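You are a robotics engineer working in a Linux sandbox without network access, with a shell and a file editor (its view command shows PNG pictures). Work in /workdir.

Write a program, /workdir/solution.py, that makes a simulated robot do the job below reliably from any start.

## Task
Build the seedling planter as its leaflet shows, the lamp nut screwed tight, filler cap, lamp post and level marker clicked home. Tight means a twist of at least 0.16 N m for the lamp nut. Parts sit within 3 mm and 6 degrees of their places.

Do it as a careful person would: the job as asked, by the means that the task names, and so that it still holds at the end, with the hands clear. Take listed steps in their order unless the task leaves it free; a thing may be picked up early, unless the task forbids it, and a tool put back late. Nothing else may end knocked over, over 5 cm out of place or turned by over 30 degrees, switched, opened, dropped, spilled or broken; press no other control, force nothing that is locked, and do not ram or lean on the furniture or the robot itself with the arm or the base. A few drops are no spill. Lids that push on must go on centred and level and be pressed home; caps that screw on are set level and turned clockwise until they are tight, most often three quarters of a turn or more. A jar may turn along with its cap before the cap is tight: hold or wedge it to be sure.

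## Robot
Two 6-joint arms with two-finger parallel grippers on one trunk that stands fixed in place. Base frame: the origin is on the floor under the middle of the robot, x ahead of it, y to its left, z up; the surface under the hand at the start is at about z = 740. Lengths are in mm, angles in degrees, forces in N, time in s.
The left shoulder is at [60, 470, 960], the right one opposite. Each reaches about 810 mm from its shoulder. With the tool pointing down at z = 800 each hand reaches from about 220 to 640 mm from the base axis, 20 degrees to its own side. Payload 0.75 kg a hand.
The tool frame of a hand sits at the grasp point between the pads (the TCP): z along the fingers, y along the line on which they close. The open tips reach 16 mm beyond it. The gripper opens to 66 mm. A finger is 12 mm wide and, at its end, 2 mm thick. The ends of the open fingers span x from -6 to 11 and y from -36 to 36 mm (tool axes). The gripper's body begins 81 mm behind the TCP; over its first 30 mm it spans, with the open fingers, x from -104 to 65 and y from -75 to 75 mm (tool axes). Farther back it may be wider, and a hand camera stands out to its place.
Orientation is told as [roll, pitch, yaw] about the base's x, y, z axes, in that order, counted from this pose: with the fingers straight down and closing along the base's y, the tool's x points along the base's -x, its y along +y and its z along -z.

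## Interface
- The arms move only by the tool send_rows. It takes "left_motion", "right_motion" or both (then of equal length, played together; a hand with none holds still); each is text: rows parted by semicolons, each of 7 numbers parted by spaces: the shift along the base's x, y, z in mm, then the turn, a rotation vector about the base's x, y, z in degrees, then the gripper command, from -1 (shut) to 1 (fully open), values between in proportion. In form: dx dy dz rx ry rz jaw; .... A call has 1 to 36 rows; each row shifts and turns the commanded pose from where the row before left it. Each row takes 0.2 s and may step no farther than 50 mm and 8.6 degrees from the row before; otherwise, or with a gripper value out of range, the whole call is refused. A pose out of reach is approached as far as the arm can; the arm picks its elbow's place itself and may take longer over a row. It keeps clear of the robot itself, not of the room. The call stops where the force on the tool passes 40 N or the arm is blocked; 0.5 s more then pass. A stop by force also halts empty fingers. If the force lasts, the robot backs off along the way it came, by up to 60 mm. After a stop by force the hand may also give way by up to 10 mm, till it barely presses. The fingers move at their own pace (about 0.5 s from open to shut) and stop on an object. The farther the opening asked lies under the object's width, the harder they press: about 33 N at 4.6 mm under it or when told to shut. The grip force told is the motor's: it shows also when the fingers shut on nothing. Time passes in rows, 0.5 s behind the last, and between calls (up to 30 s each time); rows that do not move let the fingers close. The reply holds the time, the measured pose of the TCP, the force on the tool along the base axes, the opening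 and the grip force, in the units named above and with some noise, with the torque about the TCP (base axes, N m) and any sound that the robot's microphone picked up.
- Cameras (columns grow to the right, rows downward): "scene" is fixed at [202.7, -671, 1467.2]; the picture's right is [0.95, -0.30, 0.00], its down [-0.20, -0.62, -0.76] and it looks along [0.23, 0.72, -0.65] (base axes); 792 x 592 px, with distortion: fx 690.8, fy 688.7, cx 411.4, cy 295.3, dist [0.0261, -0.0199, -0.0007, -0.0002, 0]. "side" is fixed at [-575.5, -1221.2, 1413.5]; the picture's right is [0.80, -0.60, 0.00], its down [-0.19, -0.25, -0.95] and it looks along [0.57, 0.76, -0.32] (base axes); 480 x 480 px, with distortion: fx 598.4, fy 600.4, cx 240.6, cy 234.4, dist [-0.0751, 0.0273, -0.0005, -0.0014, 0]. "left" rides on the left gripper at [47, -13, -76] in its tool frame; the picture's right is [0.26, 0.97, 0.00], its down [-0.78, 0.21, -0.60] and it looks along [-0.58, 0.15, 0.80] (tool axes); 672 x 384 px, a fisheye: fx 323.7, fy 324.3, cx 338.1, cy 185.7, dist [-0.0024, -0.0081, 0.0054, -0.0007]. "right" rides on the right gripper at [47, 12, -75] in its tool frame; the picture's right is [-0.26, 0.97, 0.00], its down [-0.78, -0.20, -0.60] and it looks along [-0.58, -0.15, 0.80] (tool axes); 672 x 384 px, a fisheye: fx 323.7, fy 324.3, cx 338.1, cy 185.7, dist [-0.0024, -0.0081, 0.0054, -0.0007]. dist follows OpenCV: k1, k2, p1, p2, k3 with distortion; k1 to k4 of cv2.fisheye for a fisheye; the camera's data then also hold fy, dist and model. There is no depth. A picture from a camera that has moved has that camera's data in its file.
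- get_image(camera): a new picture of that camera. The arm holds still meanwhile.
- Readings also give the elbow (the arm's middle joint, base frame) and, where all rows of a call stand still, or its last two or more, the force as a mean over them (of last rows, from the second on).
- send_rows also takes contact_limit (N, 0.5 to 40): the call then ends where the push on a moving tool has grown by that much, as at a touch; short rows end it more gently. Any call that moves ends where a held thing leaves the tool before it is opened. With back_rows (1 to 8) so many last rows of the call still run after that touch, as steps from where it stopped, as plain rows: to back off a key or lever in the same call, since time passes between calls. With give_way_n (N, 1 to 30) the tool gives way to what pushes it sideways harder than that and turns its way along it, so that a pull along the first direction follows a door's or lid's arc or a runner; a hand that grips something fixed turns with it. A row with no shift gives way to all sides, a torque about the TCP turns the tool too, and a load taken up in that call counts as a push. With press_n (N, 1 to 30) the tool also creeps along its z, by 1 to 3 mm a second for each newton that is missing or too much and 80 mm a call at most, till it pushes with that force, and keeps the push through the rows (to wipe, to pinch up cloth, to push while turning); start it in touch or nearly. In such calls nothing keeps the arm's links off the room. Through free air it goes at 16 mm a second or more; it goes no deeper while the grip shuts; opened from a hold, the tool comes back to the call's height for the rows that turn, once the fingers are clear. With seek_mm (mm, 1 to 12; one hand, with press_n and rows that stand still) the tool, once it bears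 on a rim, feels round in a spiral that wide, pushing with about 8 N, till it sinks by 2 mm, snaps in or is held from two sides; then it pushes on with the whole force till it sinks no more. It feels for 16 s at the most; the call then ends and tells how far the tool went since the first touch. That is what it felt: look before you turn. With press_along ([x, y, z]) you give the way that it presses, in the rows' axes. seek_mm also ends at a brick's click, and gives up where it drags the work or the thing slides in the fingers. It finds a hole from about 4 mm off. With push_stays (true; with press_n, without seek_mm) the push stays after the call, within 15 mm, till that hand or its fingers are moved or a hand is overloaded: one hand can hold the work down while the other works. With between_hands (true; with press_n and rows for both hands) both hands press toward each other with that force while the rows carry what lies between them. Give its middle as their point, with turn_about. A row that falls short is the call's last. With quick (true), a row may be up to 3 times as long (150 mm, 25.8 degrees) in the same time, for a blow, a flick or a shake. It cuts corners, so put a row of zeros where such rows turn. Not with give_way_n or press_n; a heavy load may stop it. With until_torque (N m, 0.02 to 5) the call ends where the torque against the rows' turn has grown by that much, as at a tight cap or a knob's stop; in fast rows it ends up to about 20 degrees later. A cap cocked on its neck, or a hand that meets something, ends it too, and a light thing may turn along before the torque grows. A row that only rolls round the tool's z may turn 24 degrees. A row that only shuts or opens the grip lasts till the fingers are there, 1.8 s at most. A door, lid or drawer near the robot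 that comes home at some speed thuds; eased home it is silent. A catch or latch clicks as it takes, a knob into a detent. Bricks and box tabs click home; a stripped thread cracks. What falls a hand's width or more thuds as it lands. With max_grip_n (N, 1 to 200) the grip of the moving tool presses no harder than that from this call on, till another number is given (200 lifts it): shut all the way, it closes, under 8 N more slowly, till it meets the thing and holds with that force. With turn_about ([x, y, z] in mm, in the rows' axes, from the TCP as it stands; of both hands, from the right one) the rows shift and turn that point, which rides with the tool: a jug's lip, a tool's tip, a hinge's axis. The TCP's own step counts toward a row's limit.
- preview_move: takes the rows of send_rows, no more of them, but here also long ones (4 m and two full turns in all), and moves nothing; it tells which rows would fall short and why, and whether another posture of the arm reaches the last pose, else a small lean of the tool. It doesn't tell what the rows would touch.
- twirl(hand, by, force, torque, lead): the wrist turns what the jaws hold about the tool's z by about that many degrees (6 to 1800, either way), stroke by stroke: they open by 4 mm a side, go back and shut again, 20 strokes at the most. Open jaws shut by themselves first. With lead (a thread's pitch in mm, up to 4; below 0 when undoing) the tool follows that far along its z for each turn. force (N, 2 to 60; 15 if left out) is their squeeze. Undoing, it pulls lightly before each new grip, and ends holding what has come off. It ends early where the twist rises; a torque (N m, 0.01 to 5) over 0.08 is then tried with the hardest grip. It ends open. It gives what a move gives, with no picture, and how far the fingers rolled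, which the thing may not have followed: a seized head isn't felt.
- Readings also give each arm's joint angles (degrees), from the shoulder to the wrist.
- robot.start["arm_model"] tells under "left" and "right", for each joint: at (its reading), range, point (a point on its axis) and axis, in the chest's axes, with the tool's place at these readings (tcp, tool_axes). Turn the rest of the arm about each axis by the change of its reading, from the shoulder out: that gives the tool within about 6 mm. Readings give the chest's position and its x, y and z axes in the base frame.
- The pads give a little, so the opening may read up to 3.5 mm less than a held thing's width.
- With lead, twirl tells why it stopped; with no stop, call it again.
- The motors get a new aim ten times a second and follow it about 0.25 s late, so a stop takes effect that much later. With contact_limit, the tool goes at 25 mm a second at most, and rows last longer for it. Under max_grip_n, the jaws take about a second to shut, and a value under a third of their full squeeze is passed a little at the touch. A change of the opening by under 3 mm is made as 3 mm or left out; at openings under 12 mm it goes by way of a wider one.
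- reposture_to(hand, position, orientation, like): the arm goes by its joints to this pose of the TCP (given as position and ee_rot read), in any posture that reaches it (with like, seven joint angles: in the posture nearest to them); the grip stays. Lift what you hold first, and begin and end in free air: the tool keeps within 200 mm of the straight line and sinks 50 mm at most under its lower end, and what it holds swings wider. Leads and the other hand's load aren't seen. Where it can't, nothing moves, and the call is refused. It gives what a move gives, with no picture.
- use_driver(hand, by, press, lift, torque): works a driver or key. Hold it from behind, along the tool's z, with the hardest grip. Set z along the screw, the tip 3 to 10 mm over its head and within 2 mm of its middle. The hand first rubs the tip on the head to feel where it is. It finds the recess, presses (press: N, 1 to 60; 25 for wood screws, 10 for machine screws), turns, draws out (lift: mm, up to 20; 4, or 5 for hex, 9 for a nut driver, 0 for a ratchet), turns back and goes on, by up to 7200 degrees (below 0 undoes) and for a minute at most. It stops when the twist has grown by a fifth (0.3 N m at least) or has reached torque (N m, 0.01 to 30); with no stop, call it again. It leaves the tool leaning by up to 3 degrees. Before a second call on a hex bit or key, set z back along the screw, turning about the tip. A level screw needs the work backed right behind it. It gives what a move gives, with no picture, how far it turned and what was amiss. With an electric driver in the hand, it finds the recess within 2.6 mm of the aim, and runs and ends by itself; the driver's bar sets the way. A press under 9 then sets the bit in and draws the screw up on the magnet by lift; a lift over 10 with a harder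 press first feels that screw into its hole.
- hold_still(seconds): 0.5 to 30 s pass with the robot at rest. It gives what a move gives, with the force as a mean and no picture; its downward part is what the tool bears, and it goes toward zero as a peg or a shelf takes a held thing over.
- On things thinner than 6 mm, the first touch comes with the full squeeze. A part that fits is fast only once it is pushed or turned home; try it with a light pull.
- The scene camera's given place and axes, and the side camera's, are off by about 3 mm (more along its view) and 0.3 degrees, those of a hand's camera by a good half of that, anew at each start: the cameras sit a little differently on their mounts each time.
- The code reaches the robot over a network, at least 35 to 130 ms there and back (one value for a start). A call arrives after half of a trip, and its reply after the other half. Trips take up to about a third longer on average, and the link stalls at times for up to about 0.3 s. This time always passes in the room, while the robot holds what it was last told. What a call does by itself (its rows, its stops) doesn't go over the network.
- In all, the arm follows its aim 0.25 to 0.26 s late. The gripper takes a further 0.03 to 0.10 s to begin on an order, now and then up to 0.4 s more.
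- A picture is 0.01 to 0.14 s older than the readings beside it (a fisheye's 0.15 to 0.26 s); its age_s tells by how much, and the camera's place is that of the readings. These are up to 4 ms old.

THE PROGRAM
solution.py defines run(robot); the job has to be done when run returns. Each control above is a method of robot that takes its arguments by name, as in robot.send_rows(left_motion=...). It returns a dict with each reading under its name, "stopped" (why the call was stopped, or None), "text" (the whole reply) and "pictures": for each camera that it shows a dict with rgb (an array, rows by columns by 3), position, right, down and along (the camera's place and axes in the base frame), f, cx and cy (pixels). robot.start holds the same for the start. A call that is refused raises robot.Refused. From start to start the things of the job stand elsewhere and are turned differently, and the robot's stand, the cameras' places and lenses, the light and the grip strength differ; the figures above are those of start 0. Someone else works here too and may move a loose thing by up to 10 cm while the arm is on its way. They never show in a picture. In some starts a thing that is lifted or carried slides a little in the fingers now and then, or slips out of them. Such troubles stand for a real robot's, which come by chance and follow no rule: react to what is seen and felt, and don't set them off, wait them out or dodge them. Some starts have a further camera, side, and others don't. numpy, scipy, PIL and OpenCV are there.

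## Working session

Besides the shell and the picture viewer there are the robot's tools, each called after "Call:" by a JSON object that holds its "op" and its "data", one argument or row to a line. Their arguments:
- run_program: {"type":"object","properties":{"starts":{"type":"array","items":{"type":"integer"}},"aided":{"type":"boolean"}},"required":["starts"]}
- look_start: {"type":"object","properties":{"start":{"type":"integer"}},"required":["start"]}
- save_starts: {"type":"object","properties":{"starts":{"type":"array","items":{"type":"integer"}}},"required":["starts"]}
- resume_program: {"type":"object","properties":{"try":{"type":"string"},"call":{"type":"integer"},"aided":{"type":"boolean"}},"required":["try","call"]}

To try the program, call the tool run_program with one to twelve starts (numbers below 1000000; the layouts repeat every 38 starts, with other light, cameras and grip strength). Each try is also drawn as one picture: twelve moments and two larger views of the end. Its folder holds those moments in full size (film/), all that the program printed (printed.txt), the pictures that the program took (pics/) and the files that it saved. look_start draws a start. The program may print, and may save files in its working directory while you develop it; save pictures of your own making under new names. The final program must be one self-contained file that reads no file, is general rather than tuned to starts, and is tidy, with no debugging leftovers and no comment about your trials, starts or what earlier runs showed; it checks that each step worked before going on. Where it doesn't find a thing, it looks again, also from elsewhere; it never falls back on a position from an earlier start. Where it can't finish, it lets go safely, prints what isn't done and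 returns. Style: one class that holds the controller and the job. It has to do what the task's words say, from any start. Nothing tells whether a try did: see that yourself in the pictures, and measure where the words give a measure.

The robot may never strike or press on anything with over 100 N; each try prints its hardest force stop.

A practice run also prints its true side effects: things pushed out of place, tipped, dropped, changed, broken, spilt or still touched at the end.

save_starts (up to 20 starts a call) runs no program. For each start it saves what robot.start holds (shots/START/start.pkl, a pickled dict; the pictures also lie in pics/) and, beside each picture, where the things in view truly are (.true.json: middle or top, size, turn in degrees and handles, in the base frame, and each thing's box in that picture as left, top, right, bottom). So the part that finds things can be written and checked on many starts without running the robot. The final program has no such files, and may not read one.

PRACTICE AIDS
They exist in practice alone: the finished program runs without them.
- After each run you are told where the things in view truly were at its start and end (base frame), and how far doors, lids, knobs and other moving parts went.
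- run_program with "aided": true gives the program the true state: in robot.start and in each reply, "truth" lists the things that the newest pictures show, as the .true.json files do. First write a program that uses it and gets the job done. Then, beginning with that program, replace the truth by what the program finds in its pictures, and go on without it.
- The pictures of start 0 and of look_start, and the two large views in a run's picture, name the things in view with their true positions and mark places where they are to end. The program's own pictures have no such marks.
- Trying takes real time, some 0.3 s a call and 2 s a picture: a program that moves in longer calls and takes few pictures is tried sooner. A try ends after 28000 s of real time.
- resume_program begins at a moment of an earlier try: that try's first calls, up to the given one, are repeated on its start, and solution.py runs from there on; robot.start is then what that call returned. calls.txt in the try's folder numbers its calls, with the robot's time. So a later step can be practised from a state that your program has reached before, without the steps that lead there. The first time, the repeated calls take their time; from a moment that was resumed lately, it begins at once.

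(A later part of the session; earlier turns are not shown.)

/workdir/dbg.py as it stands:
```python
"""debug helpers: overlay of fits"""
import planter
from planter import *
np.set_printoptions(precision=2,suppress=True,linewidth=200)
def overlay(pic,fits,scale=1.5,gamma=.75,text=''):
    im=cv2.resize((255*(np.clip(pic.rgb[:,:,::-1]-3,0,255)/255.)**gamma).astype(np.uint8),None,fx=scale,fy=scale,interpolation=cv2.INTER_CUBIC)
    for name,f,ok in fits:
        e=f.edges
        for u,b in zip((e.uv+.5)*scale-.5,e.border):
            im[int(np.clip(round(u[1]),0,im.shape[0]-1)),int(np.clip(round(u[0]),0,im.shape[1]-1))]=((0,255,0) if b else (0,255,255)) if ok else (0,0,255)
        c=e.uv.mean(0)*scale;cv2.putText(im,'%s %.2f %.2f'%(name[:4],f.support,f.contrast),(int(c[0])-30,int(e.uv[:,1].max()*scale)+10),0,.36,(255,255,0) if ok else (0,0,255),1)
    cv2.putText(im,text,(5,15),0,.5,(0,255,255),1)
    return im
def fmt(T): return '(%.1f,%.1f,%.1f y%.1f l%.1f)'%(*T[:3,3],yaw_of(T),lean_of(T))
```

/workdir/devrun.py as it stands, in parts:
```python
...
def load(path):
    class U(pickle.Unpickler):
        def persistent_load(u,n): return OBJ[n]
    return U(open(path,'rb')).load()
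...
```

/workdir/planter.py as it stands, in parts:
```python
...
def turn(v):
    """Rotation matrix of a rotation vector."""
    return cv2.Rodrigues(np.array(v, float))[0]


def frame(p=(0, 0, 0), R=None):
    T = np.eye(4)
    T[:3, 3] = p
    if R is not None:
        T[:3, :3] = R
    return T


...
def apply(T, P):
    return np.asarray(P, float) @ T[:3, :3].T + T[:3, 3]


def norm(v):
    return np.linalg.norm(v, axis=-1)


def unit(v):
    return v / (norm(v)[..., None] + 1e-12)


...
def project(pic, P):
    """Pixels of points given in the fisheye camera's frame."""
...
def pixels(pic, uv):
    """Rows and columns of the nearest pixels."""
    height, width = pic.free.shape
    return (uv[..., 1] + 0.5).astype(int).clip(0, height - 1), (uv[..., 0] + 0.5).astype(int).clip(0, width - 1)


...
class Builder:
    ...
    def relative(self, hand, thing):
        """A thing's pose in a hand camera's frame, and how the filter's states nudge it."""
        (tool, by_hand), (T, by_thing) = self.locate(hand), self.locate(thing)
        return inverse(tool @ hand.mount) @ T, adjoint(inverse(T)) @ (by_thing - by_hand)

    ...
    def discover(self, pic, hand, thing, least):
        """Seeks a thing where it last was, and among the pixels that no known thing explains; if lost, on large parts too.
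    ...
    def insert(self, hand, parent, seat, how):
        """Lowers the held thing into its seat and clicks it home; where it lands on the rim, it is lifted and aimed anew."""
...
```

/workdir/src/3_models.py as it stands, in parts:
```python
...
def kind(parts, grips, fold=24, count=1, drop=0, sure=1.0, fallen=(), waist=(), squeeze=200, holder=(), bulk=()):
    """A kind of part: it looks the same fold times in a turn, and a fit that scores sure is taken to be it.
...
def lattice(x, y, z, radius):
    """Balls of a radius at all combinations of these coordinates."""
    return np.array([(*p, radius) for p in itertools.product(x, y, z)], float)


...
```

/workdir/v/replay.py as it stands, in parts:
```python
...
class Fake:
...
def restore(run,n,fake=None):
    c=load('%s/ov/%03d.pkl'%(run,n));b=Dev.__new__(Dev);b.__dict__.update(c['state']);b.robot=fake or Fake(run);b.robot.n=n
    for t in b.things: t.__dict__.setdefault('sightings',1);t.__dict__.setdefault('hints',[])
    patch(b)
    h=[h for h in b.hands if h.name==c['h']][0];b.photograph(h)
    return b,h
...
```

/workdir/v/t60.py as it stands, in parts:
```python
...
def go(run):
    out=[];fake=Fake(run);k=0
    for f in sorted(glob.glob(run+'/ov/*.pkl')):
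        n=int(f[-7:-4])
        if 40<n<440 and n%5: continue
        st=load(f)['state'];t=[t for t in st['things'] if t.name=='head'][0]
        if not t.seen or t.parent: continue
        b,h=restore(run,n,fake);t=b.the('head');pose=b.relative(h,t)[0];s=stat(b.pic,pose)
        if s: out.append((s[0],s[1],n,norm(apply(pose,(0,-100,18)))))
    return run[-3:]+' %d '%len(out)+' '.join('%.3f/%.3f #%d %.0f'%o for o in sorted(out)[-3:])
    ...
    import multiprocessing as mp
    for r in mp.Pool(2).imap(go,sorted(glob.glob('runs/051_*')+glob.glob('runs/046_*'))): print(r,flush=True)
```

```bash
cd /workdir; sed -n 280,540p src/6_job.py
```

```text
            goal = self.joints(hand, pose @ inverse(in_tool))
            tool, points, axes = forward(hand.shoulder, goal)
            goal = goal + COMPLIANCE * torques(points, axes, (tool @ in_tool)[:3, 3], force)
            path += list(np.linspace(q, goal, rows + 1)[1:])
            q = goal
        return self.drive(hand, path, free=False)

    def lead_in(self, hand, parent, seat, how, attempt):
        """Starts the held thing in its seat. If it is to lean, one side dips in first and feels its way to the wall.

        Each attempt takes another side; a thing that goes in level is then aimed a little toward that side.
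        """
        thing, foot = hand.held, hand.held.model.lo[2] * UP
        balls, obstacles = hand_balls(hand.gap), self.obstacles(thing)
        slack = -np.sign(how.reach) * how.slack if how.lean else 1.3 * (attempt > 0)

        def leaning(side, shift, rise, share=1.0):
            tipped = frame(shift * side + rise * UP + foot, turn(share * how.lean * np.cross(UP, side))) @ frame(-foot)
            return seat @ frame(how.entry * UP) @ tipped

        def cost(side):
            tool = self.tool_for(hand, parent, leaning(side, slack, 0), 0)
            return self.strain(hand, tool) + max(6 - self.room(hand, tool, balls, obstacles), 0)

        sides = sorted(((cost(side), side) for side in np.c_[unit(QUADRANTS), np.zeros(4)]), key=lambda entry: entry[0])
        if sides[0][0] > 14:
            raise Trouble('the %s sits badly in the fingers' % thing.name)
        sides = [side for rating, side in sides if rating < sides[0][0] + 4]
        side = sides[attempt % len(sides)]
        above = self.tool_for(hand, parent, leaning(side, slack, abs(how.reach) * how.lean + 4), 0)
        self.glide(hand, above, 8)
        self.settle(hand, above, apply(inverse(self.pose(hand)) @ self.pose(thing), foot), 0.9)
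        place = self.pose(parent)
        toward = np.sign(how.reach) * (place @ seat)[:3, :3] @ side
        stages = [(leaning(side, slack, 0), -2 * UP, 3), (leaning(side, 0, 0), 3 * toward - 2 * UP, 4),
                  (leaning(side, 0, -2, 0.6), 2 * toward - 2 * UP, 2), (leaning(side, 0, -4, 0), -2 * UP, 3)]
        if not how.lean:
            stages = [(leaning(side, slack, -5), -1.5 * UP, 4)]
        self.bear(hand, [(place @ pose, force, rows) for pose, force, rows in stages])

    def push(self, hand, force):
        """Presses the held thing straight down, harder and harder up to about that force, until it snaps in."""
        pose = self.pose(hand.held)
        for share in np.linspace(0.2, 1, 6):
            if self.snaps or not self.bear(hand, [(pose, -share * force * UP, 1)]):
                break
        self.bear(hand, [(self.pose(hand.held), 0 * UP, 1)])

    def insert(self, hand, parent, seat, how):
        """Lowers the held thing into its seat and clicks it home; where it lands on the rim, it is lifted and aimed anew."""
        thing = hand.held
        self.snaps = 0
        for attempt in range(5):
            self.travel(hand, self.tool_for(hand, parent, seat, how.entry + STAGE))
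            self.aim_held(hand, parent)
            self.lead_in(hand, parent, seat, how, attempt)
            self.look(hand, thing, *self.guides(parent))
            miss = self.miss(thing, parent, seat)
            if not self.snaps and (miss[2] > how.entry - 2 or norm(miss[3:5]) > 6 * DEGREE):
                continue
            if not self.snaps:
                goal, down = self.pose(parent) @ lifted(seat, thing.kind.drop), -1.5 * UP * (not thing.kind.drop)
                shakes = [*np.c_[QUADRANTS[[0, 1, 3, 2]], -np.ones(4)] * how.shake, 0] if how.shake else []
                self.bear(hand, [(goal, down, 4)] + [(goal, down + shake, 2) for shake in shakes])
            if how.force:
                self.push(hand, how.force)
            if self.snaps if how.force else self.miss(thing, parent, seat)[2] < thing.kind.drop + 0.35 * how.entry + 1.8:
                return
        raise Trouble('the %s does not go in' % thing.name)

    def put_in_seat(self, thing, how):
        self.put(thing, self.the(how.parent), how.seat, [0.8, 0.8, 0.8, 1.2, 1.2, 1.2 * (thing.kind.fold < 24)])

    def check_seat(self, hand, thing, how):
        """Sees that a thing sits in its seat; if in doubt, from another side too."""
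        parent, sights = thing.parent, [self.pose(hand)[:3, 2]]
        for again, least in ((True, 0.62), (False, 0.56)):
            self.look(hand, thing, *self.guides(parent))
            miss = self.miss(thing, parent, how.seat)
            if self.snaps if how.force else thing.seen > least and ((norm(miss[:3]), norm(miss[3:5])) < how.play).all():
                return
            if again:
                hand.opening = 66
                self.view(hand, apply(self.pose(thing), thing.model.middle), 170, sights)
                self.put_in_seat(thing, how)
        if not thing.seen:
            self.lose(thing)
        raise Trouble('the %s does not sit in its place' % thing.name)

    def make_handy(self, thing, how):
        """Brings a thing nearer, or else sets aside the neighbour that keeps the hand from it. Returns whether either went."""
        if self.park(thing, [], how) or self.lay_anew(thing):
            return True
        start = self.pose(thing)
        around = [obstacle(ELBOW_ROOM, upright(*start[:2, 3]))]
        loose = [t for t in self.things if t is not thing and not t.parent and t.name != 'trough']
        for other in sorted(loose, key=lambda t: norm(self.pose(t)[:3, 3] - start[:3, 3]))[:3]:
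            if self.easiest_shift(thing, other)[0] < np.inf:
                if not other.known:
                    self.find(other)
                    return True
                if self.park(other, around, FITTINGS['post'][0] if other.name == 'post' else None):
                    return True
        return False

    def choose(self, name, how):
        """The loose part of that name that is best taken to its seat next, and the way to do it."""
        for moves in range(4):
            loose, options = [t for t in self.all(name) if not t.done], []
            self.find_missing(self.the('trough'), *loose)
            loose.sort(key=lambda t: min(norm(h.shoulder - self.pose(t)[:3, 3]) for h in self.hands))
            for thing in [t for t in loose if t.parent] or loose:
                options.append((thing, self.plan(thing, self.pose(thing), self.goal(how), how)))
                if options[-1][1].cost < EASY:
                    return options[-1]
            thing, way = min(options, key=lambda option: option[1].cost)
            if moves == 3 or way.cost < EASY + 3 * moves or not self.make_handy(thing, how):
                break
        if way.cost == np.inf:
            raise Trouble('no way to carry the %s' % name)
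        return thing, way

    def confirm(self, name, number):
        """Sees that a part which may have been jostled is still in its seat; an empty seat is filled anew."""
        thing = next((t for t in self.all(name) if t.done and t.number == number), None)
        if thing is None:
            self.fit_in(name, number)
        elif self.jostled:
            hand, thing.done = max(self.hands, key=lambda hand: hand.out), False
            hand.opening = 66
            self.view(hand, apply(self.pose(thing), thing.model.middle), 190)
            self.check_seat(hand, thing, FITTINGS[name][number])
            thing.done, self.jostled = True, False

    def fit_in(self, name, number):
        """Takes a part from where it is to the seat of that number."""
        how = FITTINGS[name][number]
        loose = [t for t in self.all(name) if not t.done]
        self.find_missing(*loose)
        if name in BENEATH and all(norm(difference(self.goal(how), self.pose(t))[:2]) > 35 for t in loose):
            self.confirm(BENEATH[name], number)
        if not self.the('deck').parent:
            self.fetch_trough(35)
        thing, way = self.choose(name, how)
        hand, parent = way.hand, self.the(how.parent)
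        self.take(thing, way)
        self.jostled = True
        try:
            self.insert(hand, parent, how.seat @ way.spin, how)
        except Trouble:
            # A part that slips out right above its seat may well have dropped into it.
            if hand.held or norm(self.miss(thing, parent, how.seat)[:2]) > 12:
                raise
        self.put_in_seat(thing, how)
        self.let_go(hand, way.width + PLACE_SPARE)
        self.check_seat(hand, thing, how)
        thing.done, thing.number, self.jostled = True, number, False

    def wind(self, hand):
        """Turns the gripped nut clockwise through one stroke, and in small steps once it resists. Returns whether it is tight.

        The hand bears on the nut meanwhile, or it might creep up and lift the nut off a thread that has not yet caught.
        """
        twists = [0, 0]
        self.weigh(hand, NUT_PRESS)
        while hand.q[5] < STROKE - 12 * DEGREE and len(twists) < 40 and np.mean(twists[-2:]) < TIGHT:
            if max(twists[-2:]) < 0.12:
                self.roll(hand, STROKE - 8 * DEGREE, until_torque=0.08)
            self.roll(hand, hand.q[5] + 8 * DEGREE)
            twists.append(hand.twist)
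        self.weigh(hand, 0)
        return np.mean(twists[-2:]) >= TIGHT

    def check_nut(self, hand, nut, head):
        """Sees how far down its thread the nut is; if in doubt, from farther off too. One that has come off is lost."""
        self.put(nut, nut.parent, frame(self.miss(nut, nut.parent, STANDING)[2] * UP), [0.4, 0.4, 1.5, 0.5, 0.5, 0])
        self.look(hand, nut, head)
        if not nut.seen:
            self.view(hand, apply(self.pose(nut), nut.model.middle), 170, [self.pose(hand)[:3, 2]])
            self.look(hand, nut, head)
            if not nut.seen:
                nut.done = False
                self.lose(nut)
            raise Trouble('the nut is not seen on the post')

    def tighten(self):
        """Screws the lamp nut down, stroke by stroke, until it is tight on the lamp head."""
        nut, head = self.the('nut'), self.the('head')
        if not nut.done:
            self.fit_in('nut', 0)

        def centred(hand):
            tool = frame(apply(self.pose(nut), 22.5 * UP), self.pose(nut.parent)[:3, :3]) @ pointing(0, 0)
            return tool @ frame(R=turn((0, 0, hand.q[5] - self.joints(hand, tool)[5])))

        hand = min(self.hands, key=lambda hand: self.strain(hand, centred(hand)))
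        hand.opening = 46
        self.travel(hand, backed(centred(hand), 25))
        for _ in range(14):
            self.weigh(hand, 0)
            self.roll(hand, -STROKE)
            self.check_nut(hand, nut, head)
            self.settle(hand, centred(hand), PINCH, 0.8)
            self.grip(hand, 0)
            # Fingers that have sunk below the nut would feel the twist of the lamp head.
            tight = hand.gap > 24 and self.wind(hand) and hand.gap > 24 and self.pose(hand)[2, 3] > centred(hand)[2, 3] - 6
            self.grip(hand, 46)
            if tight:
                self.let_go(hand, 46)
                self.loosen(head, [0.3, 0.3, 0.3, 2, 2, 2])
                self.loosen(nut, [0, 0, 1.5, 0, 0, 0])
                self.look(hand, nut, head)
                if self.miss(nut, head, frame(head.model.hi[2] * UP))[2] > 3:
                    raise Trouble('the nut binds above the lamp head')
                return
        raise Trouble('the nut does not get tight')

    # ------------------------------------------------------------ the job

    def insist(self, step, *arguments):
        """Does a step; after a trouble the hands are freed, and it is tried again."""
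        for tries_left in range(5, -1, -1):
            try:
                for hand in self.hands:
                    if hand.held:
                        self.free_hand(hand)
                return step(*arguments)
            except Trouble as trouble:
                print('Trouble: %s.' % trouble)
                if not tries_left:
                    raise

    def withdraw(self):
        """Lets go of all, and takes the hands clear."""
        for hand in sorted(self.hands, key=lambda hand: not hand.out):
            try:
                self.insist(self.rest, hand)
            except Trouble:
                print('The %s hand could not be taken clear.' % hand.name)

    def build(self):
        steps = [('look over the table', self.survey), ('find the parts', self.find_all), ('fetch the trough', self.fetch_trough),
                 *[('fit the ' + name, self.fit_in, name, number) for name in FITTINGS for number in range(KINDS[name].count)],
                 ('tighten the nut', self.tighten)]
        try:
            while steps:
                self.insist(*steps[0][1:])
                del steps[0]
            print('The planter is built.')
        except Trouble:
            print('Not done: %s.' % ', '.join(step[0] for step in steps))
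        self.withdraw()


def run(robot):
    Builder(robot).build()
```

```bash
cd /workdir; cat v/t61.py; cat devrun.py; cat dev_solution.py; cat drop_solution.py; cat v/replay.py; ls runs/051_start148/ov | tail -60 | tr '\n' ' '
```

```text
import sys;sys.path.insert(0,'/workdir')
from v.replay import *
for n in (515,517,519,521,527):
    b,h=restore('runs/051_start148',n);t=b.the('head');t.known=False;t.lost=True;t.hints=[]
    c=time.time();b.discover(b.pic,h,t,t.kind.sure)
    best=sorted([f for n_,f,o in b.fits],key=lambda f:-f.score)[:3]
    print(n,t.known,fmt(b.pose(t)),' '.join('%.2f/%.2f/%d/%.1f'%(f.support,f.contrast,f.count,f.share) for f in best),[x.round() for x in t.hints[-2:]],'%.0fs'%(time.time()-c))
    if n==515 and t.known:
        pose=b.relative(h,t)[0]@frame((0,0,18.3),turn((0,np.pi,0)))
        from v.t60 import stat;print(stat(b.pic,pose))
"""dev wrapper: logs, overlays, checkpoints"""
import sys,os,json,pickle,time,traceback,importlib
sys.path.insert(0,'/workdir')
from dbg import *
class Rob:
    def __init__(s,robot,n=0): s.r=robot;s.start=robot.start;s.n=n;s.log=[];s.last=robot.start;s.Refused=robot.Refused;s.truth=robot.start.get('truth')
    def __getattr__(s,name):
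        f=getattr(s.r,name)
        def g(**kw):
            if s.__dict__.get('cut') and name=='send_rows':
                k=[k for k in kw if k.endswith('_motion')][0];rows=kw[k].split(';');s.cut=False
                kw[k]=';'.join(rows[:-2]+[' '.join(x.split()[:6]+['1']) for x in rows[-2:]])
            t=time.time();r=f(**kw);s.n+=1
            if 'time_s' in r: s.last=r
            if r.get('truth'): s.truth=r['truth']
            s.log.append(dict(n=s.n,name=name,kw=kw,r={k:v for k,v in r.items() if k!='pictures'},dt=time.time()-t,pic={c:{k:v for k,v in p.items() if k!='rgb'} for c,p in r.get('pictures',{}).items()}))
            extra=[l for l in r.get('text','').split('\n') if l and not l.startswith(('time_s','left_','right_','chest','stops so far','stopped in row')) and 'joints allow' not in l] if name!='get_image' else []
            if r.get('stopped') or extra: print('   #%d'%s.n,name,'STOP' if r.get('stopped') else '',r.get('stopped') or '',extra)
            return r
        return g
D6=np.array([1,1,1,DEGREE,DEGREE,DEGREE])
class Dev(Builder):
    verbose=2;depth=0
    def say(s,*a): print('#%d'%s.robot.n,*a,flush=True)
    def photograph(s,h): s.pic=super().photograph(h);s.fits=[];return s.pic
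    def match(s,pic,h,t,*a):
        f=super().match(pic,h,t,*a)
        if f: s.fits.append([t.name,f,False]);f.t=t
        return f
    def absorb(s,h,t,f):
        for e in s.fits:
            if e[1] is f: e[2]=True
        super().absorb(h,t,f)
    def look(s,h,*w,**k):
        was={id(t):s.pose(t) for t in w if t.base is not None};known=[t.known for t in s.things]
        ok=super().look(h,*w,**k);os.makedirs('ov',exist_ok=True)
        fits=[e for e in s.fits if e[2] or e[1].support>.45 or e[0] in [t.name for t in w]]
        cv2.imwrite('ov/%03d.jpg'%s.robot.n,overlay(s.pic,fits,text=str(s.robot.n)),[cv2.IMWRITE_JPEG_QUALITY,92])
        q={}
        for n,f,o in s.fits:
            if o or id(f.t) not in q: q[id(f.t)]='%.2f/%.2f/%d'%(f.support,f.contrast,f.count)
        s.say(' look',h.name[0],' '.join('%s%s[%s] d=%s'%('' if t.seen else '!',t.name,q.get(id(t),''),(difference(was[id(t)],s.pose(t))/D6).round(1) if id(t) in was and t.base is not None else '') for t in w),
              *[('+' if t.known else 'LOST ')+t.name+('(%.0f,%.0f)[%s]'%(*s.pose(t)[:2,3],q.get(id(t),''))) for t,k in zip(s.things,known) if k!=t.known])
        s.dump('ov/%03d.pkl'%s.robot.n,h=h.name)
        return ok
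    def drive(s,h,path,free=True,**k):
        q0=h.q;r=super().drive(h,path,free,**k)
        e=forward(h.shoulder,h.q)[0][:3,3]-forward(h.shoulder,path[-1])[0][:3,3]
        if s.verbose>1: s.say('   drive',h.name[0],len(path),'mv',((path[-1]-q0)/DEGREE).round(1),'err',((h.q-path[-1])/DEGREE).round(2),'tcp',e.round(1),'' if free else 'C F%s gap %s'%(s.F,h.gap))
        return r
    def grip(s,h,o,*a): super().grip(h,o,*a);s.say(' grip %.0f'%o,'gap',h.gap,'F',s.robot.last[h.name+'_grip_force'])
    def roll(s,h,a,**k): super().roll(h,a,**k);s.say('   roll to %.0f at %.1f twist %.2f gap %.1f z %.1f'%(a/DEGREE,h.q[5]/DEGREE,h.twist,h.gap,s.pose(h)[2,3]),h.stopped or '')
    def weigh(s,h,f): super().weigh(h,f);s.say('   weigh',f,'xyz',s.pose(h)[:3,3].round(1))
    def pick(s,t,w):
        T=s.pose(t)@w.grasp;s.say('PICK',t.name,fmt(s.pose(t)),w.hand.name,'cost %.1f tilt %.0f'%(w.cost,180-lean_of(T)),(s.joints(w.hand,T)/DEGREE).round(0));return super().pick(t,w)
    def find(s,t,*a):
        try: return super().find(t,*a)
        except Trouble as e:
            if 'not to be found' in str(e): raise RuntimeError(str(e))
            raise
    def set_down(s,h,seat,r): s.say('SET DOWN',h.held.name,fmt(seat));return super().set_down(h,seat,r)
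    def miss(s,t,p,seat):
        m=super().miss(t,p,seat);s.say(' miss',t.name,(m/D6).round(1));return m
    def send(s,h,aims,*a,**k):
        try: return super().send(h,aims,*a,**k)
        finally:
            s.F=s.robot.last[h.name+'_contact_force'];s.Tq=s.robot.last[h.name+'_ft_torque']
    def insist(s,step,*a):
        if step.__name__!='rest': s.checkpoint('%s %s'%(step.__name__,a[0] if a else ''))
        return super().insist(step,*a)
    def dump(s,path,**k):
        class P(pickle.Pickler):
            def persistent_id(p,o): return 'grain' if isinstance(o,np.ndarray) and o.ndim==3 and o.shape[0]>300 else NAMED.get(id(o))
        P(open(path,'wb')).dump(dict(n=s.robot.n,state={k:v for k,v in s.__dict__.items() if k not in('robot','pic','fits')},**k))
    def checkpoint(s,tag):
        s.dump('ck_%03d.pkl'%s.robot.n,tag=tag);s.say('CHECKPOINT',tag,'t=%.0f'%s.robot.last['time_s'],'real %.0f'%(time.time()-T0))
    def show(s):
        print('; '.join(t.name+fmt(s.pose(t)) for t in s.things if t.base is not None))
        for h in s.hands: x=s.x[h.slot];print(h.name,'off',x[:6]/DEGREE,'sag',x[6:12]/DEGREE,'shift',x[12:15],'lag',(h.lag[:12]/DEGREE).round(2))
    def resume(s):
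        steps=[(s.fetch_trough,)]*(not s.the('pump').done)
        for n,fs in FITTINGS.items(): steps+=[(s.fit_in,n,k) for k in range(sum(t.done for t in s.all(n)),len(fs))]
        return steps+[(s.tighten,)]
class Drop(Dev):
    """practice only: lets parts fall early in the carry, to exercise the recovery"""
    todo=();armed=False
    def take(s,t,w):
        super().take(t,w)
        if t.name in s.todo and s.the('trough').base[0,3]<440: s.todo=[n for n in s.todo if n!=t.name];s.armed=True
    def send(s,h,aims,*a,**k):
        if s.armed and h.held and len(aims)>8:
            s.armed=False;r=int(np.random.default_rng(int(abs(h.q[0])*1e6)).integers(3,10));s.robot.cut=True
            super().send(h,aims[:r+2],*a,**k);s.say('LET FALL',h.held and h.held.name,r,h.held and fmt(s.pose(h.held)))
            s.reckon_aim(h);s.grip(h,0);return False
        return super().send(h,aims,*a,**k)
OBJ={**{'k:'+n:k for n,k in KINDS.items()},**{'m:'+n:k.model for n,k in KINDS.items()},**{'s:'+n:k.standing for n,k in KINDS.items()},'bare':KINDS['post'].model,'holder':shape(HOLDER),'leaf':LEAFLET.model,'standing':STANDING,'edge':ON_EDGE,'upside':UPSIDE_DOWN,'grain':np.zeros((384,672,2),np.float32)}
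NAMED={id(o):n for n,o in OBJ.items()}
def load(path):
    class U(pickle.Unpickler):
        def persistent_load(u,n): return OBJ[n]
    return U(open(path,'rb')).load()
def patch(b):
    if 'scenery' not in b.__dict__:
        b.scenery=[]
        if len(b.fixtures)>2: l=b.new_thing('leaflet',LEAFLET);b.put(l,None,inverse(b.fixtures[2][1]),[0]*6);b.scenery=[l]
T0=time.time()
def begin(robot,ck=None,cls=Dev):
    if ck is None: return cls(Rob(robot))
    c=load(ck);b=cls.__new__(cls);b.__dict__.update(c['state']);b.robot=Rob(robot,c['n'])
    for t in b.things: t.model=model_of(t,t.rest) if t.parent is None else t.kind.model
    for h in b.hands: h.__dict__.setdefault('astray',0)
    patch(b)
    return b
def guard(b,f):
    try: f()
    except Exception: traceback.print_exc(file=sys.stdout)
    finally:
        b.checkpoint('end');b.show();pickle.dump(b.robot.log,open('log.pkl','wb'))
import sys;sys.path.insert(0,'/workdir')
from devrun import *
def run(robot):
    out=sys.stdout;sys.stdout=open('dev.txt','w')
    try:
        b=begin(robot)
        guard(b,b.build)
    finally:
        sys.stdout.close();sys.stdout=out
        print(''.join(l[:100] for l in open('dev.txt') if l.startswith(('Trouble','The ','Not done','Traceback')))[-500:])
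import sys;sys.path.insert(0,'/workdir')
from devrun import *
def run(robot):
    out=sys.stdout;sys.stdout=open('dev.txt','w')
    try:
        b=begin(robot,None,Drop);b.todo=['pump','deck','post','head','nut']
        guard(b,b.build)
    finally:
        sys.stdout.close();sys.stdout=out
        print(''.join(l[:100] for l in open('dev.txt') if l.startswith(('Trouble','The ','Not done','Traceback')))[-500:])
"""offline re-look: usage run call... ; uses saved state before/after"""
import sys;sys.path.insert(0,'/workdir')
from devrun import *
import glob
from PIL import Image
class Fake:
    def __init__(s,run):
        s.run=run;s.log={l['n']:l for l in pickle.load(open(run+'/log.pkl','rb'))};s.n=0
        files=sorted([f for f in glob.glob(run+'/pics/*.png') if 'left' in f or 'right' in f],key=lambda f:int(os.path.basename(f).split('_')[0]))
        calls=[n for n in sorted(s.log) if s.log[n]['name']=='get_image' and s.log[n]['kw']['camera'] in('left','right')]
        s.files=dict(zip(calls,files[-len(calls):]))
    def get_image(s,camera):
        l=s.log[s.n];p=dict(l['pic'][camera]);assert camera in s.files[s.n]
        p['rgb']=np.array(Image.open(s.files[s.n]).convert('RGB'));return {'pictures':{camera:p}}
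def restore(run,n,fake=None):
    c=load('%s/ov/%03d.pkl'%(run,n));b=Dev.__new__(Dev);b.__dict__.update(c['state']);b.robot=fake or Fake(run);b.robot.n=n
    for t in b.things: t.__dict__.setdefault('sightings',1);t.__dict__.setdefault('hints',[])
    patch(b)
    h=[h for h in b.hands if h.name==c['h']][0];b.photograph(h)
    return b,h
def zoom(pic,uv,size=360,gain=1.5,extra=None,pad=.65):
    c=(uv.min(0)+uv.max(0))/2;h=np.ptp(uv,axis=0).max()*pad;k=size/2/h
    im=cv2.warpAffine((255*np.clip(pic.rgb[:,:,::-1]/255*gain,0,1)**.8).astype(np.uint8),np.array([[k,0,size/2-k*c[0]],[0,k,size/2-k*c[1]]]),(size,size),flags=cv2.INTER_CUBIC)
    for u in (uv-c)*k+size/2: cv2.circle(im,(int(round(u[0])),int(round(u[1]))),1,(0,0,255),-1)
    if extra is not None:
        for u in (extra-c)*k+size/2: cv2.circle(im,(int(round(u[0])),int(round(u[1]))),1,(0,255,0),-1)
    return im
476.jpg 476.pkl 480.jpg 480.pkl 482.jpg 482.pkl 484.jpg 484.pkl 490.jpg 490.pkl 492.jpg 492.pkl 498.jpg 498.pkl 503.jpg 503.pkl 505.jpg 505.pkl 512.jpg 512.pkl 515.jpg 515.pkl 517.jpg 517.pkl 519.jpg 519.pkl 521.jpg 521.pkl 523.jpg 523.pkl 525.jpg 525.pkl 527.jpg 527.pkl 529.jpg 529.pkl 531.jpg 531.pkl 534.jpg 534.pkl 537.jpg 537.pkl 539.jpg 539.pkl 542.jpg 542.pkl 544.jpg 544.pkl 546.jpg 546.pkl 548.jpg 548.pkl 550.jpg 550.pkl 552.jpg 552.pkl 554.jpg 554.pkl 556.jpg 556.pkl 
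```

```bash
cd /workdir; cat v/t52.py; echo ------; cat v/t57.py; echo -----; cat v/t58.py; echo -----; cat v/dry.py; echo; cat v/mkres.sh
```

```text
"""fallen parts: can they be fitted? t52.py n_per layouts..."""
import sys;sys.path.insert(0,'/workdir')
from v.dry import *
def save(b): return (b.x.copy(),b.P.copy(),[dict(t.__dict__) for t in b.things+b.hands],b.jostled)
def back(b,s):
    b.x,b.P,b.jostled=s[0].copy(),s[1].copy(),s[3]
    for t,d in zip(b.things+b.hands,s[2]): t.__dict__.clear();t.__dict__.update(d)
def go(a):
    k,N,names=a;rng=np.random.default_rng(k);b=Dry(k,False);b.fetch_trough();out=[]
    for n,fs in FITTINGS.items():
        for j in range(len(fs)):
            fallen=[r for r in KINDS[n].rests if lean_of(r)>1]
            if fallen and j in(0,) and (not names or n in names):
                s=save(b);res=[]
                t0,_=b.choose(n,fs[j]);s=save(b);p0=b.pose(t0)[:2,3];g=b.goal(fs[j])[:2,3]
                for i in range(N):
                    back(b,s);t=t0
                    obs=b.obstacles(t)
                    for _ in range(500):
                        rest=fallen[rng.integers(len(fallen))]
                        p=p0+(g-p0)*rng.uniform(0,.6)+rng.normal(0,35,2);T=upright(*p,yaw=rng.uniform(0,360))@rest
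                        if b.clearance(points_of(t.model,T,0),obs)>2 and p[0]>215 and (abs(difference(b.pose(b.the('trough')),upright(*p))[:2])>(150,62)).any(): break
                    b.put(t,None,T,[0]*6,rest);t.lost=True;b.notes=[];c=time.time()
                    others=[o for o in b.all(n) if o is not t]
                    for o in others: o.name='x'+n
                    try: b.fit_in(n,j);res.append('%d'%len([x for x in b.notes if x!='LIMIT'])+'L'*('LIMIT' in b.notes))
                    except Trouble as e: res.append('F');out.append('   FAIL %d %s (%.0f,%.0f) axis %.0f %s %s'%(k,n,*p,yaw_of(T@inverse(rest)),e,b.notes))
                    res[-1]+='(%.0fs)'%(time.time()-c) if time.time()-c>12 else ''
                back(b,s);out.append('%d %s %s'%(k,n,' '.join(res)))
            b.fit_in(n,j)
    return '\n'.join(out)
if __name__=='__main__':
    import multiprocessing as mp
    N=int(sys.argv[1]);ks=[int(a) for a in sys.argv[2:] if a.isdigit()];names=[a for a in sys.argv[2:] if not a.isdigit()]
    for r in mp.Pool(2).imap(go,[(k,N,names) for k in ks]): print(r,flush=True)
------
"""a thing moved by someone at its first pick: t57.py name n_per layouts..."""
import sys;sys.path.insert(0,'/workdir')
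from v.dry import *
import copy,io,contextlib
class Mv(Dry):
    todo=None
    def insist(s,f,*a): return Builder.insist(s,f,*a)
    def pick(s,t,w):
        if s.todo==t.name and not t.parent:
            s.todo=None;obs=[o for o in s.obstacles(t) if o[0] is not STRIP]
            for _ in range(400):
                a=s.rng.uniform(0,2*np.pi) if not os.environ.get('OUT') else s.rng.normal(0,.6);d=s.rng.uniform(45+30*(_<200)*bool(os.environ.get('OUT')),100)*np.array([np.cos(a),np.sin(a),0]);T=frame(d)@s.pose(t)
                P=apply(T,t.model.P)
                if s.clearance(np.c_[P,0*P[:,0]],obs)>1 and P[:,0].min()>190:
                    s.put(t,None,T,[0]*6,t.rest);t.lost=True;s.moved=(T[:2,3].round(),d[:2].round());raise Trouble('moved')
        return super().pick(t,w)
def go(a):
    k,i,name=a;b=Mv(k,False);b.rng=np.random.default_rng(1000*k+i);b.todo=name;b.moved=None;c=time.time()
    o=io.StringIO()
    with contextlib.redirect_stdout(o):
        try:
            b.insist(b.fetch_trough)
            for n,fs in FITTINGS.items():
                if b.todo is None and (name=='trough' or all(t.done for t in b.all(name))): break
                for j in range(len(fs)): b.insist(b.fit_in,n,j)
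            ok=name!='trough' or norm(difference(b.pose(b.the('trough')),b.workplace)[:3])<25
        except Trouble as e: ok=False;b.notes.append(str(e))
    return ok,'%d/%d %s %s %s %.0fs'%(k,i,'ok' if ok else 'FAIL',b.moved,' '.join(x for x in b.notes if name=='trough' and x[:3]=='tro' or name!='trough' and not ok or ' ' in x or x=='LIMIT'),time.time()-c)
if __name__=='__main__':
    import multiprocessing as mp
    names=sys.argv[1].split(',');N=int(sys.argv[2]);ks=[int(a) for a in sys.argv[3:]] or range(38)
    for name in names:
        n=0;m=0
        for ok,r in mp.Pool(2).imap(go,[(k,i,name) for k in ks for i in range(N)]):
            n+=1;m+=ok
            if not ok or os.environ.get('V') or 'LIMIT' in r: print(r,flush=True)
        print(name,m,'of',n,flush=True)
-----
import sys;sys.path.insert(0,'/workdir')
from devrun import *
class R: start={};Refused=Exception
b=begin(R(),'runs/051_start146/ck_095.pkl')
tr=b.the('trough');start=b.pose(tr);print(fmt(start),fmt(b.workplace),[fmt(b.pose(t)) for t in b.scenery])
obs=b.obstacles(tr)
for point,yaws in [((142.3,-10,48),ACROSS),((142.3,-30,48),ACROSS),((-142.3,-30,48),ACROSS)]+[((x,-57.3,48),ALONG) for x in (-112,-60,0,60,112)]:
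    route=b.trough_route(start,point,apply(start,point)+80*unit(b.workplace[:3,3]-start[:3,3]));res=[]
    for hand,yaw,tilt in itertools.product(b.hands,yaws,TILTS):
        held=grasp(point,yaw,tilt);tools=[backed(route[0]@held,HOVER)]+[T@held for T in route[::4]+route[-1:]]
        c=b.strain(hand,*tools)
        if c<np.inf: res.append('%s%d/%d c%.1f r%.0f'%(hand.name[0],yaw,tilt,c,min(b.room(hand,t,hand_balls(25),obs) for t in tools)))
    print(point,res)
-----
"""kinematic dry run: dry.py [-v] layouts..."""
import sys;sys.path.insert(0,'/workdir')
from dbg import *
import pickle,time,traceback,os
PO=pickle.load(open('/workdir/v/poses.pkl','rb'))
LEAF={0:(724,150),1:(724,70),2:(730,40),3:(741,68),6:(722,30),10:(720,-5),13:(717,42),14:(712,-35),15:(730,-15),17:(741,38),18:(731,55),22:(726,38),30:(718,-22),33:(730,55)}
def layout(k):
    P=dict(PO[k]);P['post']=[upright(686,-296 if k else -194)]
    if 'nut' in P and P['nut'][0][1,3]>0: del P['nut']
    for n in('cap','nut'):
        j=k
        while n not in P:
            j=(j+1)%38;c=PO[j].get(n)
            if c and c[0][1,3]<200 and min(distance(KINDS[m].model.parts,apply(inverse(T),c[0][:3,3]+[0,0,9])[None])[0] for m in P for T in P[m])>45: P[n]=c
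    return P
class R:
    def __init__(s,st): s.start=st
class Dry(Builder):
    def __init__(s,k,v):
        super().__init__(R(pickle.load(open('/workdir/shots/%d/start.pkl'%k,'rb'))));s.v=v;s.t=0;s.pics=0;s.notes=[];s.worst=99;s.parks=0
        for n,Ts in layout(k).items():
            for t,T in zip(s.all(n),Ts): s.put(t,None,T,[0]*6)
        s.floor=0;tr=s.pose(s.the('trough'));s.fixtures.append(obstacle(LEAFLET.model,upright(*LEAF.get(k,(tr[0,3]+140,tr[1,3])))@LEAFLET_SLOPE))
        s.fixtures.append(obstacle(shape(HOLDER), s.pose(s.the('post'))))
        s.workplace=max(WORKPLACES, key=lambda pose: min(s.trough_room(pose), 20))
        for h,o in zip(s.hands,(2.5,2.5)): s.x[h.slot.start+4]=o*DEGREE
        if os.environ.get('E'):
            for h in s.hands: i=h.slot.start;s.x[i+1]=0;s.x[i+3]=-3*DEGREE;s.x[i+4]=0;s.x[i+12]=-float(os.environ['E']);s.x[i+14]=1.5
    def survey(s): pass
    def find_all(s): pass
    def send(s,h,aims,*a,**k): s.t+=.2*len(aims)+.6;return True
    def roll(s,h,a,**k):
        if k and getattr(s,'turned',0)>38: a=h.q[5]
        s.t+=.2*abs(a-h.q[5])/.35+1;s.turned=getattr(s,'turned',0)+max(a-h.q[5],0);h.q=np.r_[h.q[:5],a];h.twist=.35*(s.turned>38)
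    def drive(s,h,path,free=True,**k):
        s.t+=.2*len(path)+1;h.q=np.array(path[-1])
        if min(q[4] for q in path)<5*DEGREE or max(q[1] for q in path)>69.8*DEGREE or max(abs(q[5]) for q in path)>178*DEGREE: s.notes.append('LIMIT')
        return True
    def bear(s,h,st): return super().bear(h,[(p,0*f,r) for p,f,r in st])
    def grip(s,h,o,*a): h.opening=o;h.gap=max(o,getattr(s,'w',0)-1);s.t+=1.2
    def look(s,h,*w,**k):
        s.pics+=1
        for t in w:
            t.seen=True
            if t.name=='nut' and t.done: t.base=frame((0,0,178))
        return True
    def push(s,h,*a): s.t+=3;s.snaps=1
    def insist(s,f,*a): return f(*a)
    def set_down(s,h,*a): s.notes[-1]+='P';return super().set_down(h,*a)
    def pick(s,t,w):
        s.w=w.width;T=s.pose(t)@w.grasp;tilt=(180-lean_of(w.grasp))*np.sign(-w.grasp[2,0])
        if s.v: print('PICK',t.name,fmt(s.pose(t)),w.hand.name,'cost %.1f tilt %.0f'%(w.cost,tilt),(s.joints(w.hand,T)/DEGREE).round(0))
        s.notes.append('%s%s%.0f/%.0f'%(t.name[:3],w.hand.name[0].upper(),w.cost,tilt));return super().pick(t,w)
    def let_go(s,h,o):
        if s.v and h.held: print('   drop',fmt(s.pose(h.held)),(h.q/DEGREE).round(0))
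        return super().let_go(h,o)
    def job(s):
        s.fetch_trough()
        for n,fs in FITTINGS.items():
            for k in range(len(fs)): s.fit_in(n,k)
        s.tighten();s.withdraw()
def one(a):
    k,v=a;b=Dry(k,v);t=time.time()
    try: b.job()
    except Exception as e:
        b.notes.append('\n   FAIL '+(repr(e) if isinstance(e,Trouble) and not v else traceback.format_exc()))
    return '%d t=%d pics=%d cpu=%.0f %s'%(k,b.t,b.pics,time.time()-t,' '.join(n for n in b.notes if v or not n.endswith(('0/0','0/10','0/-10'))))
if __name__=='__main__':
    v='-v' in sys.argv;ks=[int(a) for a in sys.argv[1:] if a!='-v'] or range(38)
    import multiprocessing as mp
    for r in (map if v else mp.Pool(2).imap)(one,[(k,v) for k in ks]): print(r,flush=True)

#!/bin/sh
# mkres.sh run ck nsteps : writes a resuming solution.py
cat > /workdir/solution.py <<EOT
import sys;sys.path.insert(0,'/workdir')
from devrun import *
def run(robot):
    out=sys.stdout;sys.stdout=open('dev.txt','w')
    try:
        b=begin(robot,'/workdir/runs/$1/ck_$2.pkl')
        def go():
            for st in b.resume()[:$3]: b.insist(*st)
            print('The steps are done')
        guard(b,go)
    finally:
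        sys.stdout.close();sys.stdout=out
        print(''.join(l[:100] for l in open('dev.txt') if l.startswith(('Trouble','The ','Not done','Traceback')))[-500:])
EOT
```

```bash
cd /workdir; cat > v/t62.py <<'E'
import sys;sys.path.insert(0,'/workdir')
from v.replay import *
def rect(pic,pose,z=18.3):
    X,Y=np.meshgrid(np.arange(-126,126,.5),np.arange(-124,-76,.5))
    uv=project(pic,apply(pose,np.dstack([X,Y,X*0+z]))).astype(np.float32)
    yellow = np.log(pic.rgb[..., 0] / pic.rgb[..., 2])
    dots = (cv2.GaussianBlur(yellow, (0, 0), 1) - cv2.GaussianBlur(yellow, (0, 0), 3))
    a=cv2.remap(pic.rgb,uv,None,cv2.INTER_LINEAR)[...,::-1].clip(0,255)
    d=cv2.remap(dots.astype(np.float32),uv,None,cv2.INTER_LINEAR)
    return np.hstack([a,np.repeat((128+d*1000).clip(0,255)[...,None],3,2)]).astype(np.uint8)
rows=[]
for n in (515,517,519):
    b,h=restore('runs/051_start148',n);t=b.the('head');t.known=False;t.lost=True;t.hints=[]
    b.discover(b.pic,h,t,t.kind.sure)
    if t.known:
        pose=b.relative(h,t)[0]@frame((0,0,18.3),turn((0,np.pi,0)));print(n,pose[:3,2]@unit(pose[:3,3]));rows.append(rect(b.pic,pose))
for run in sorted(glob.glob('runs/051_*'))[:7]:
    fake=Fake(run);best=None
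    for f in sorted(glob.glob(run+'/ov/*.pkl'))[:14]:
        n=int(f[-7:-4]);st=load(f)['state'];t=[t for t in st['things'] if t.name=='head'][0]
        if not t.seen or t.parent: continue
        b,h=restore(run,n,fake);t=b.the('head');pose=b.relative(h,t)[0];d=norm(apply(pose,(0,-100,18)))
        if best is None or d<best[0]: best=(d,rect(b.pic,pose))
    if best: rows.append(best[1]);print(run,best[0])
cv2.imwrite('v/a.png',np.vstack(rows))
E
OMP_NUM_THREADS=1 python v/t62.py
```

```text
515 -0.52018250312314
517 -0.08350097200020382
519 0.553382887709996
runs/051_start139 295.25716895064375
runs/051_start140 310.85091805493244
runs/051_start141 302.1817127033953
runs/051_start142 289.64292445530987
runs/051_start143 300.3880832463692
runs/051_start144 287.4257353056543
runs/051_start145 287.45543572059813
```

View /workdir/v/a.png

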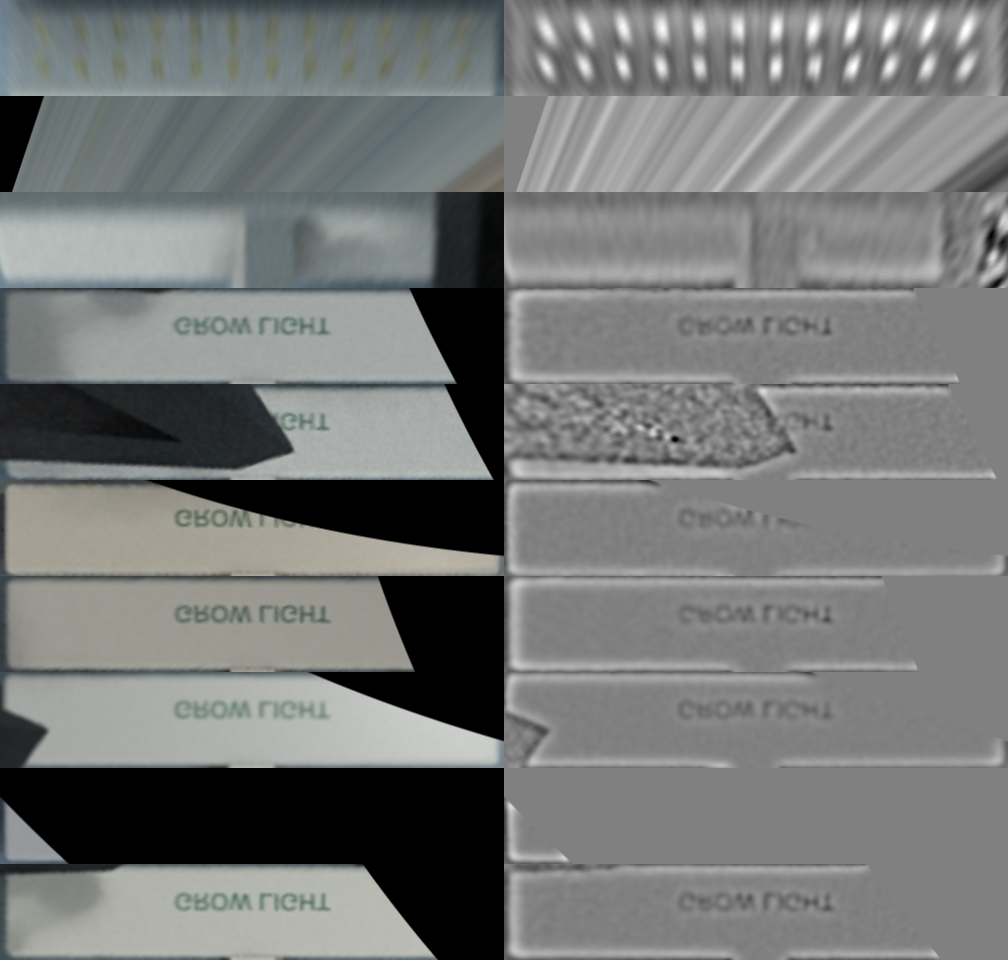

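```bash
cd /workdir; cat > v/t60.py <<'E'
import sys;sys.path.insert(0,'/workdir')
from v.replay import *
def stat(pic,pose):
    facing = pose[:3, 2] @ unit(apply(pose, (0, -100, 9)))
    P = lattice(range(-114, 115, 2), range(-114, -85, 4), [18.3 * (facing < 0)], 0)[:, :3]
    at = pixels(pic, project(pic, apply(pose, P)))
    red, _, blue = pic.rgb[at][pic.free[at]].T
    if len(red)<300: return
    yellow=np.log(red/blue)
    return abs(np.mean((yellow-yellow.mean())*np.exp(2j*np.pi*P[pic.free[at],0]/19.14))),facing,len(red)
def go(run):
    out=[];fake=Fake(run);k=0
    for f in sorted(glob.glob(run+'/ov/*.pkl')):
        n=int(f[-7:-4])
        if 40<n<440 and n%5: continue
        st=load(f)['state'];t=[t for t in st['things'] if t.name=='head'][0]
        if not t.seen or t.parent: continue
        b,h=restore(run,n,fake);t=b.the('head');pose=b.relative(h,t)[0];s=stat(b.pic,pose)
        if s: out.append((*s,n,norm(apply(pose,(0,-100,18)))))
    return run[-3:]+' %d '%len(out)+' | '.join('%.4f f%.2f n%d #%d %.0f'%o for o in sorted(out)[-3:])
if __name__=='__main__':
    for n in (515,517,519,521):
        b,h=restore('runs/051_start148',n);t=b.the('head');t.known=False;t.lost=True;t.hints=[]
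        b.discover(b.pic,h,t,t.kind.sure)
        if t.known: print(n,stat(b.pic,b.relative(h,t)[0]))
    import multiprocessing as mp
    for r in mp.Pool(2).imap(go,sorted(glob.glob('runs/051_*'))): print(r,flush=True)
E
time OMP_NUM_THREADS=1 python v/t60.py
```

```text
515 (np.float64(0.04113100515738582), np.float64(0.28414056607879296), 920)
517 (np.float64(0.0010994887307962792), np.float64(0.03378164773029604), 896)
519 (np.float64(0.00041184748917195274), np.float64(-0.43485789689644855), 730)
139 16 0.0005 f-0.46 n374 #447 288 | 0.0008 f-0.51 n369 #320 411 | 0.0011 f-0.69 n657 #481 194
140 16 0.0009 f-0.74 n920 #4 426 | 0.0009 f-0.63 n384 #280 283 | 0.0010 f-0.73 n920 #7 384
141 15 0.0017 f-0.90 n880 #473 340 | 0.0018 f-0.89 n851 #468 319 | 0.0022 f-0.66 n372 #18 427
142 19 0.0013 f-0.85 n386 #502 363 | 0.0015 f-0.77 n380 #459 198 | 0.0027 f-0.52 n450 #40 530
143 19 0.0006 f-0.54 n359 #405 381 | 0.0006 f-0.41 n566 #80 260 | 0.0007 f-0.66 n572 #175 255
144 18 0.0013 f-0.86 n595 #459 371 | 0.0017 f-0.82 n456 #471 368 | 0.0066 f-0.33 n708 #55 362
145 17 0.0006 f-0.96 n737 #11 287 | 0.0008 f-0.86 n675 #70 155 | 0.0008 f-0.70 n378 #170 284
146 6 0.0004 f-0.83 n758 #7 357 | 0.0005 f-0.84 n920 #4 434 | 0.0012 f-0.39 n358 #70 248
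147 17 0.0009 f-0.84 n569 #548 366 | 0.0011 f-0.40 n383 #90 250 | 0.0012 f-0.62 n658 #550 206
148 12 0.0018 f-0.48 n312 #75 343 | 0.0018 f-0.84 n338 #498 338 | 0.0024 f-0.86 n521 #492 362
149 24 0.0018 f-0.45 n437 #190 294 | 0.0025 f-0.61 n541 #18 467 | 0.0118 f-0.42 n625 #50 602
150 17 0.0006 f-0.49 n492 #425 268 | 0.0007 f-0.47 n522 #410 331 | 0.0031 f-0.30 n426 #55 445
real	0m17.576s
user	0m23.035s
sys	0m0.587s
```

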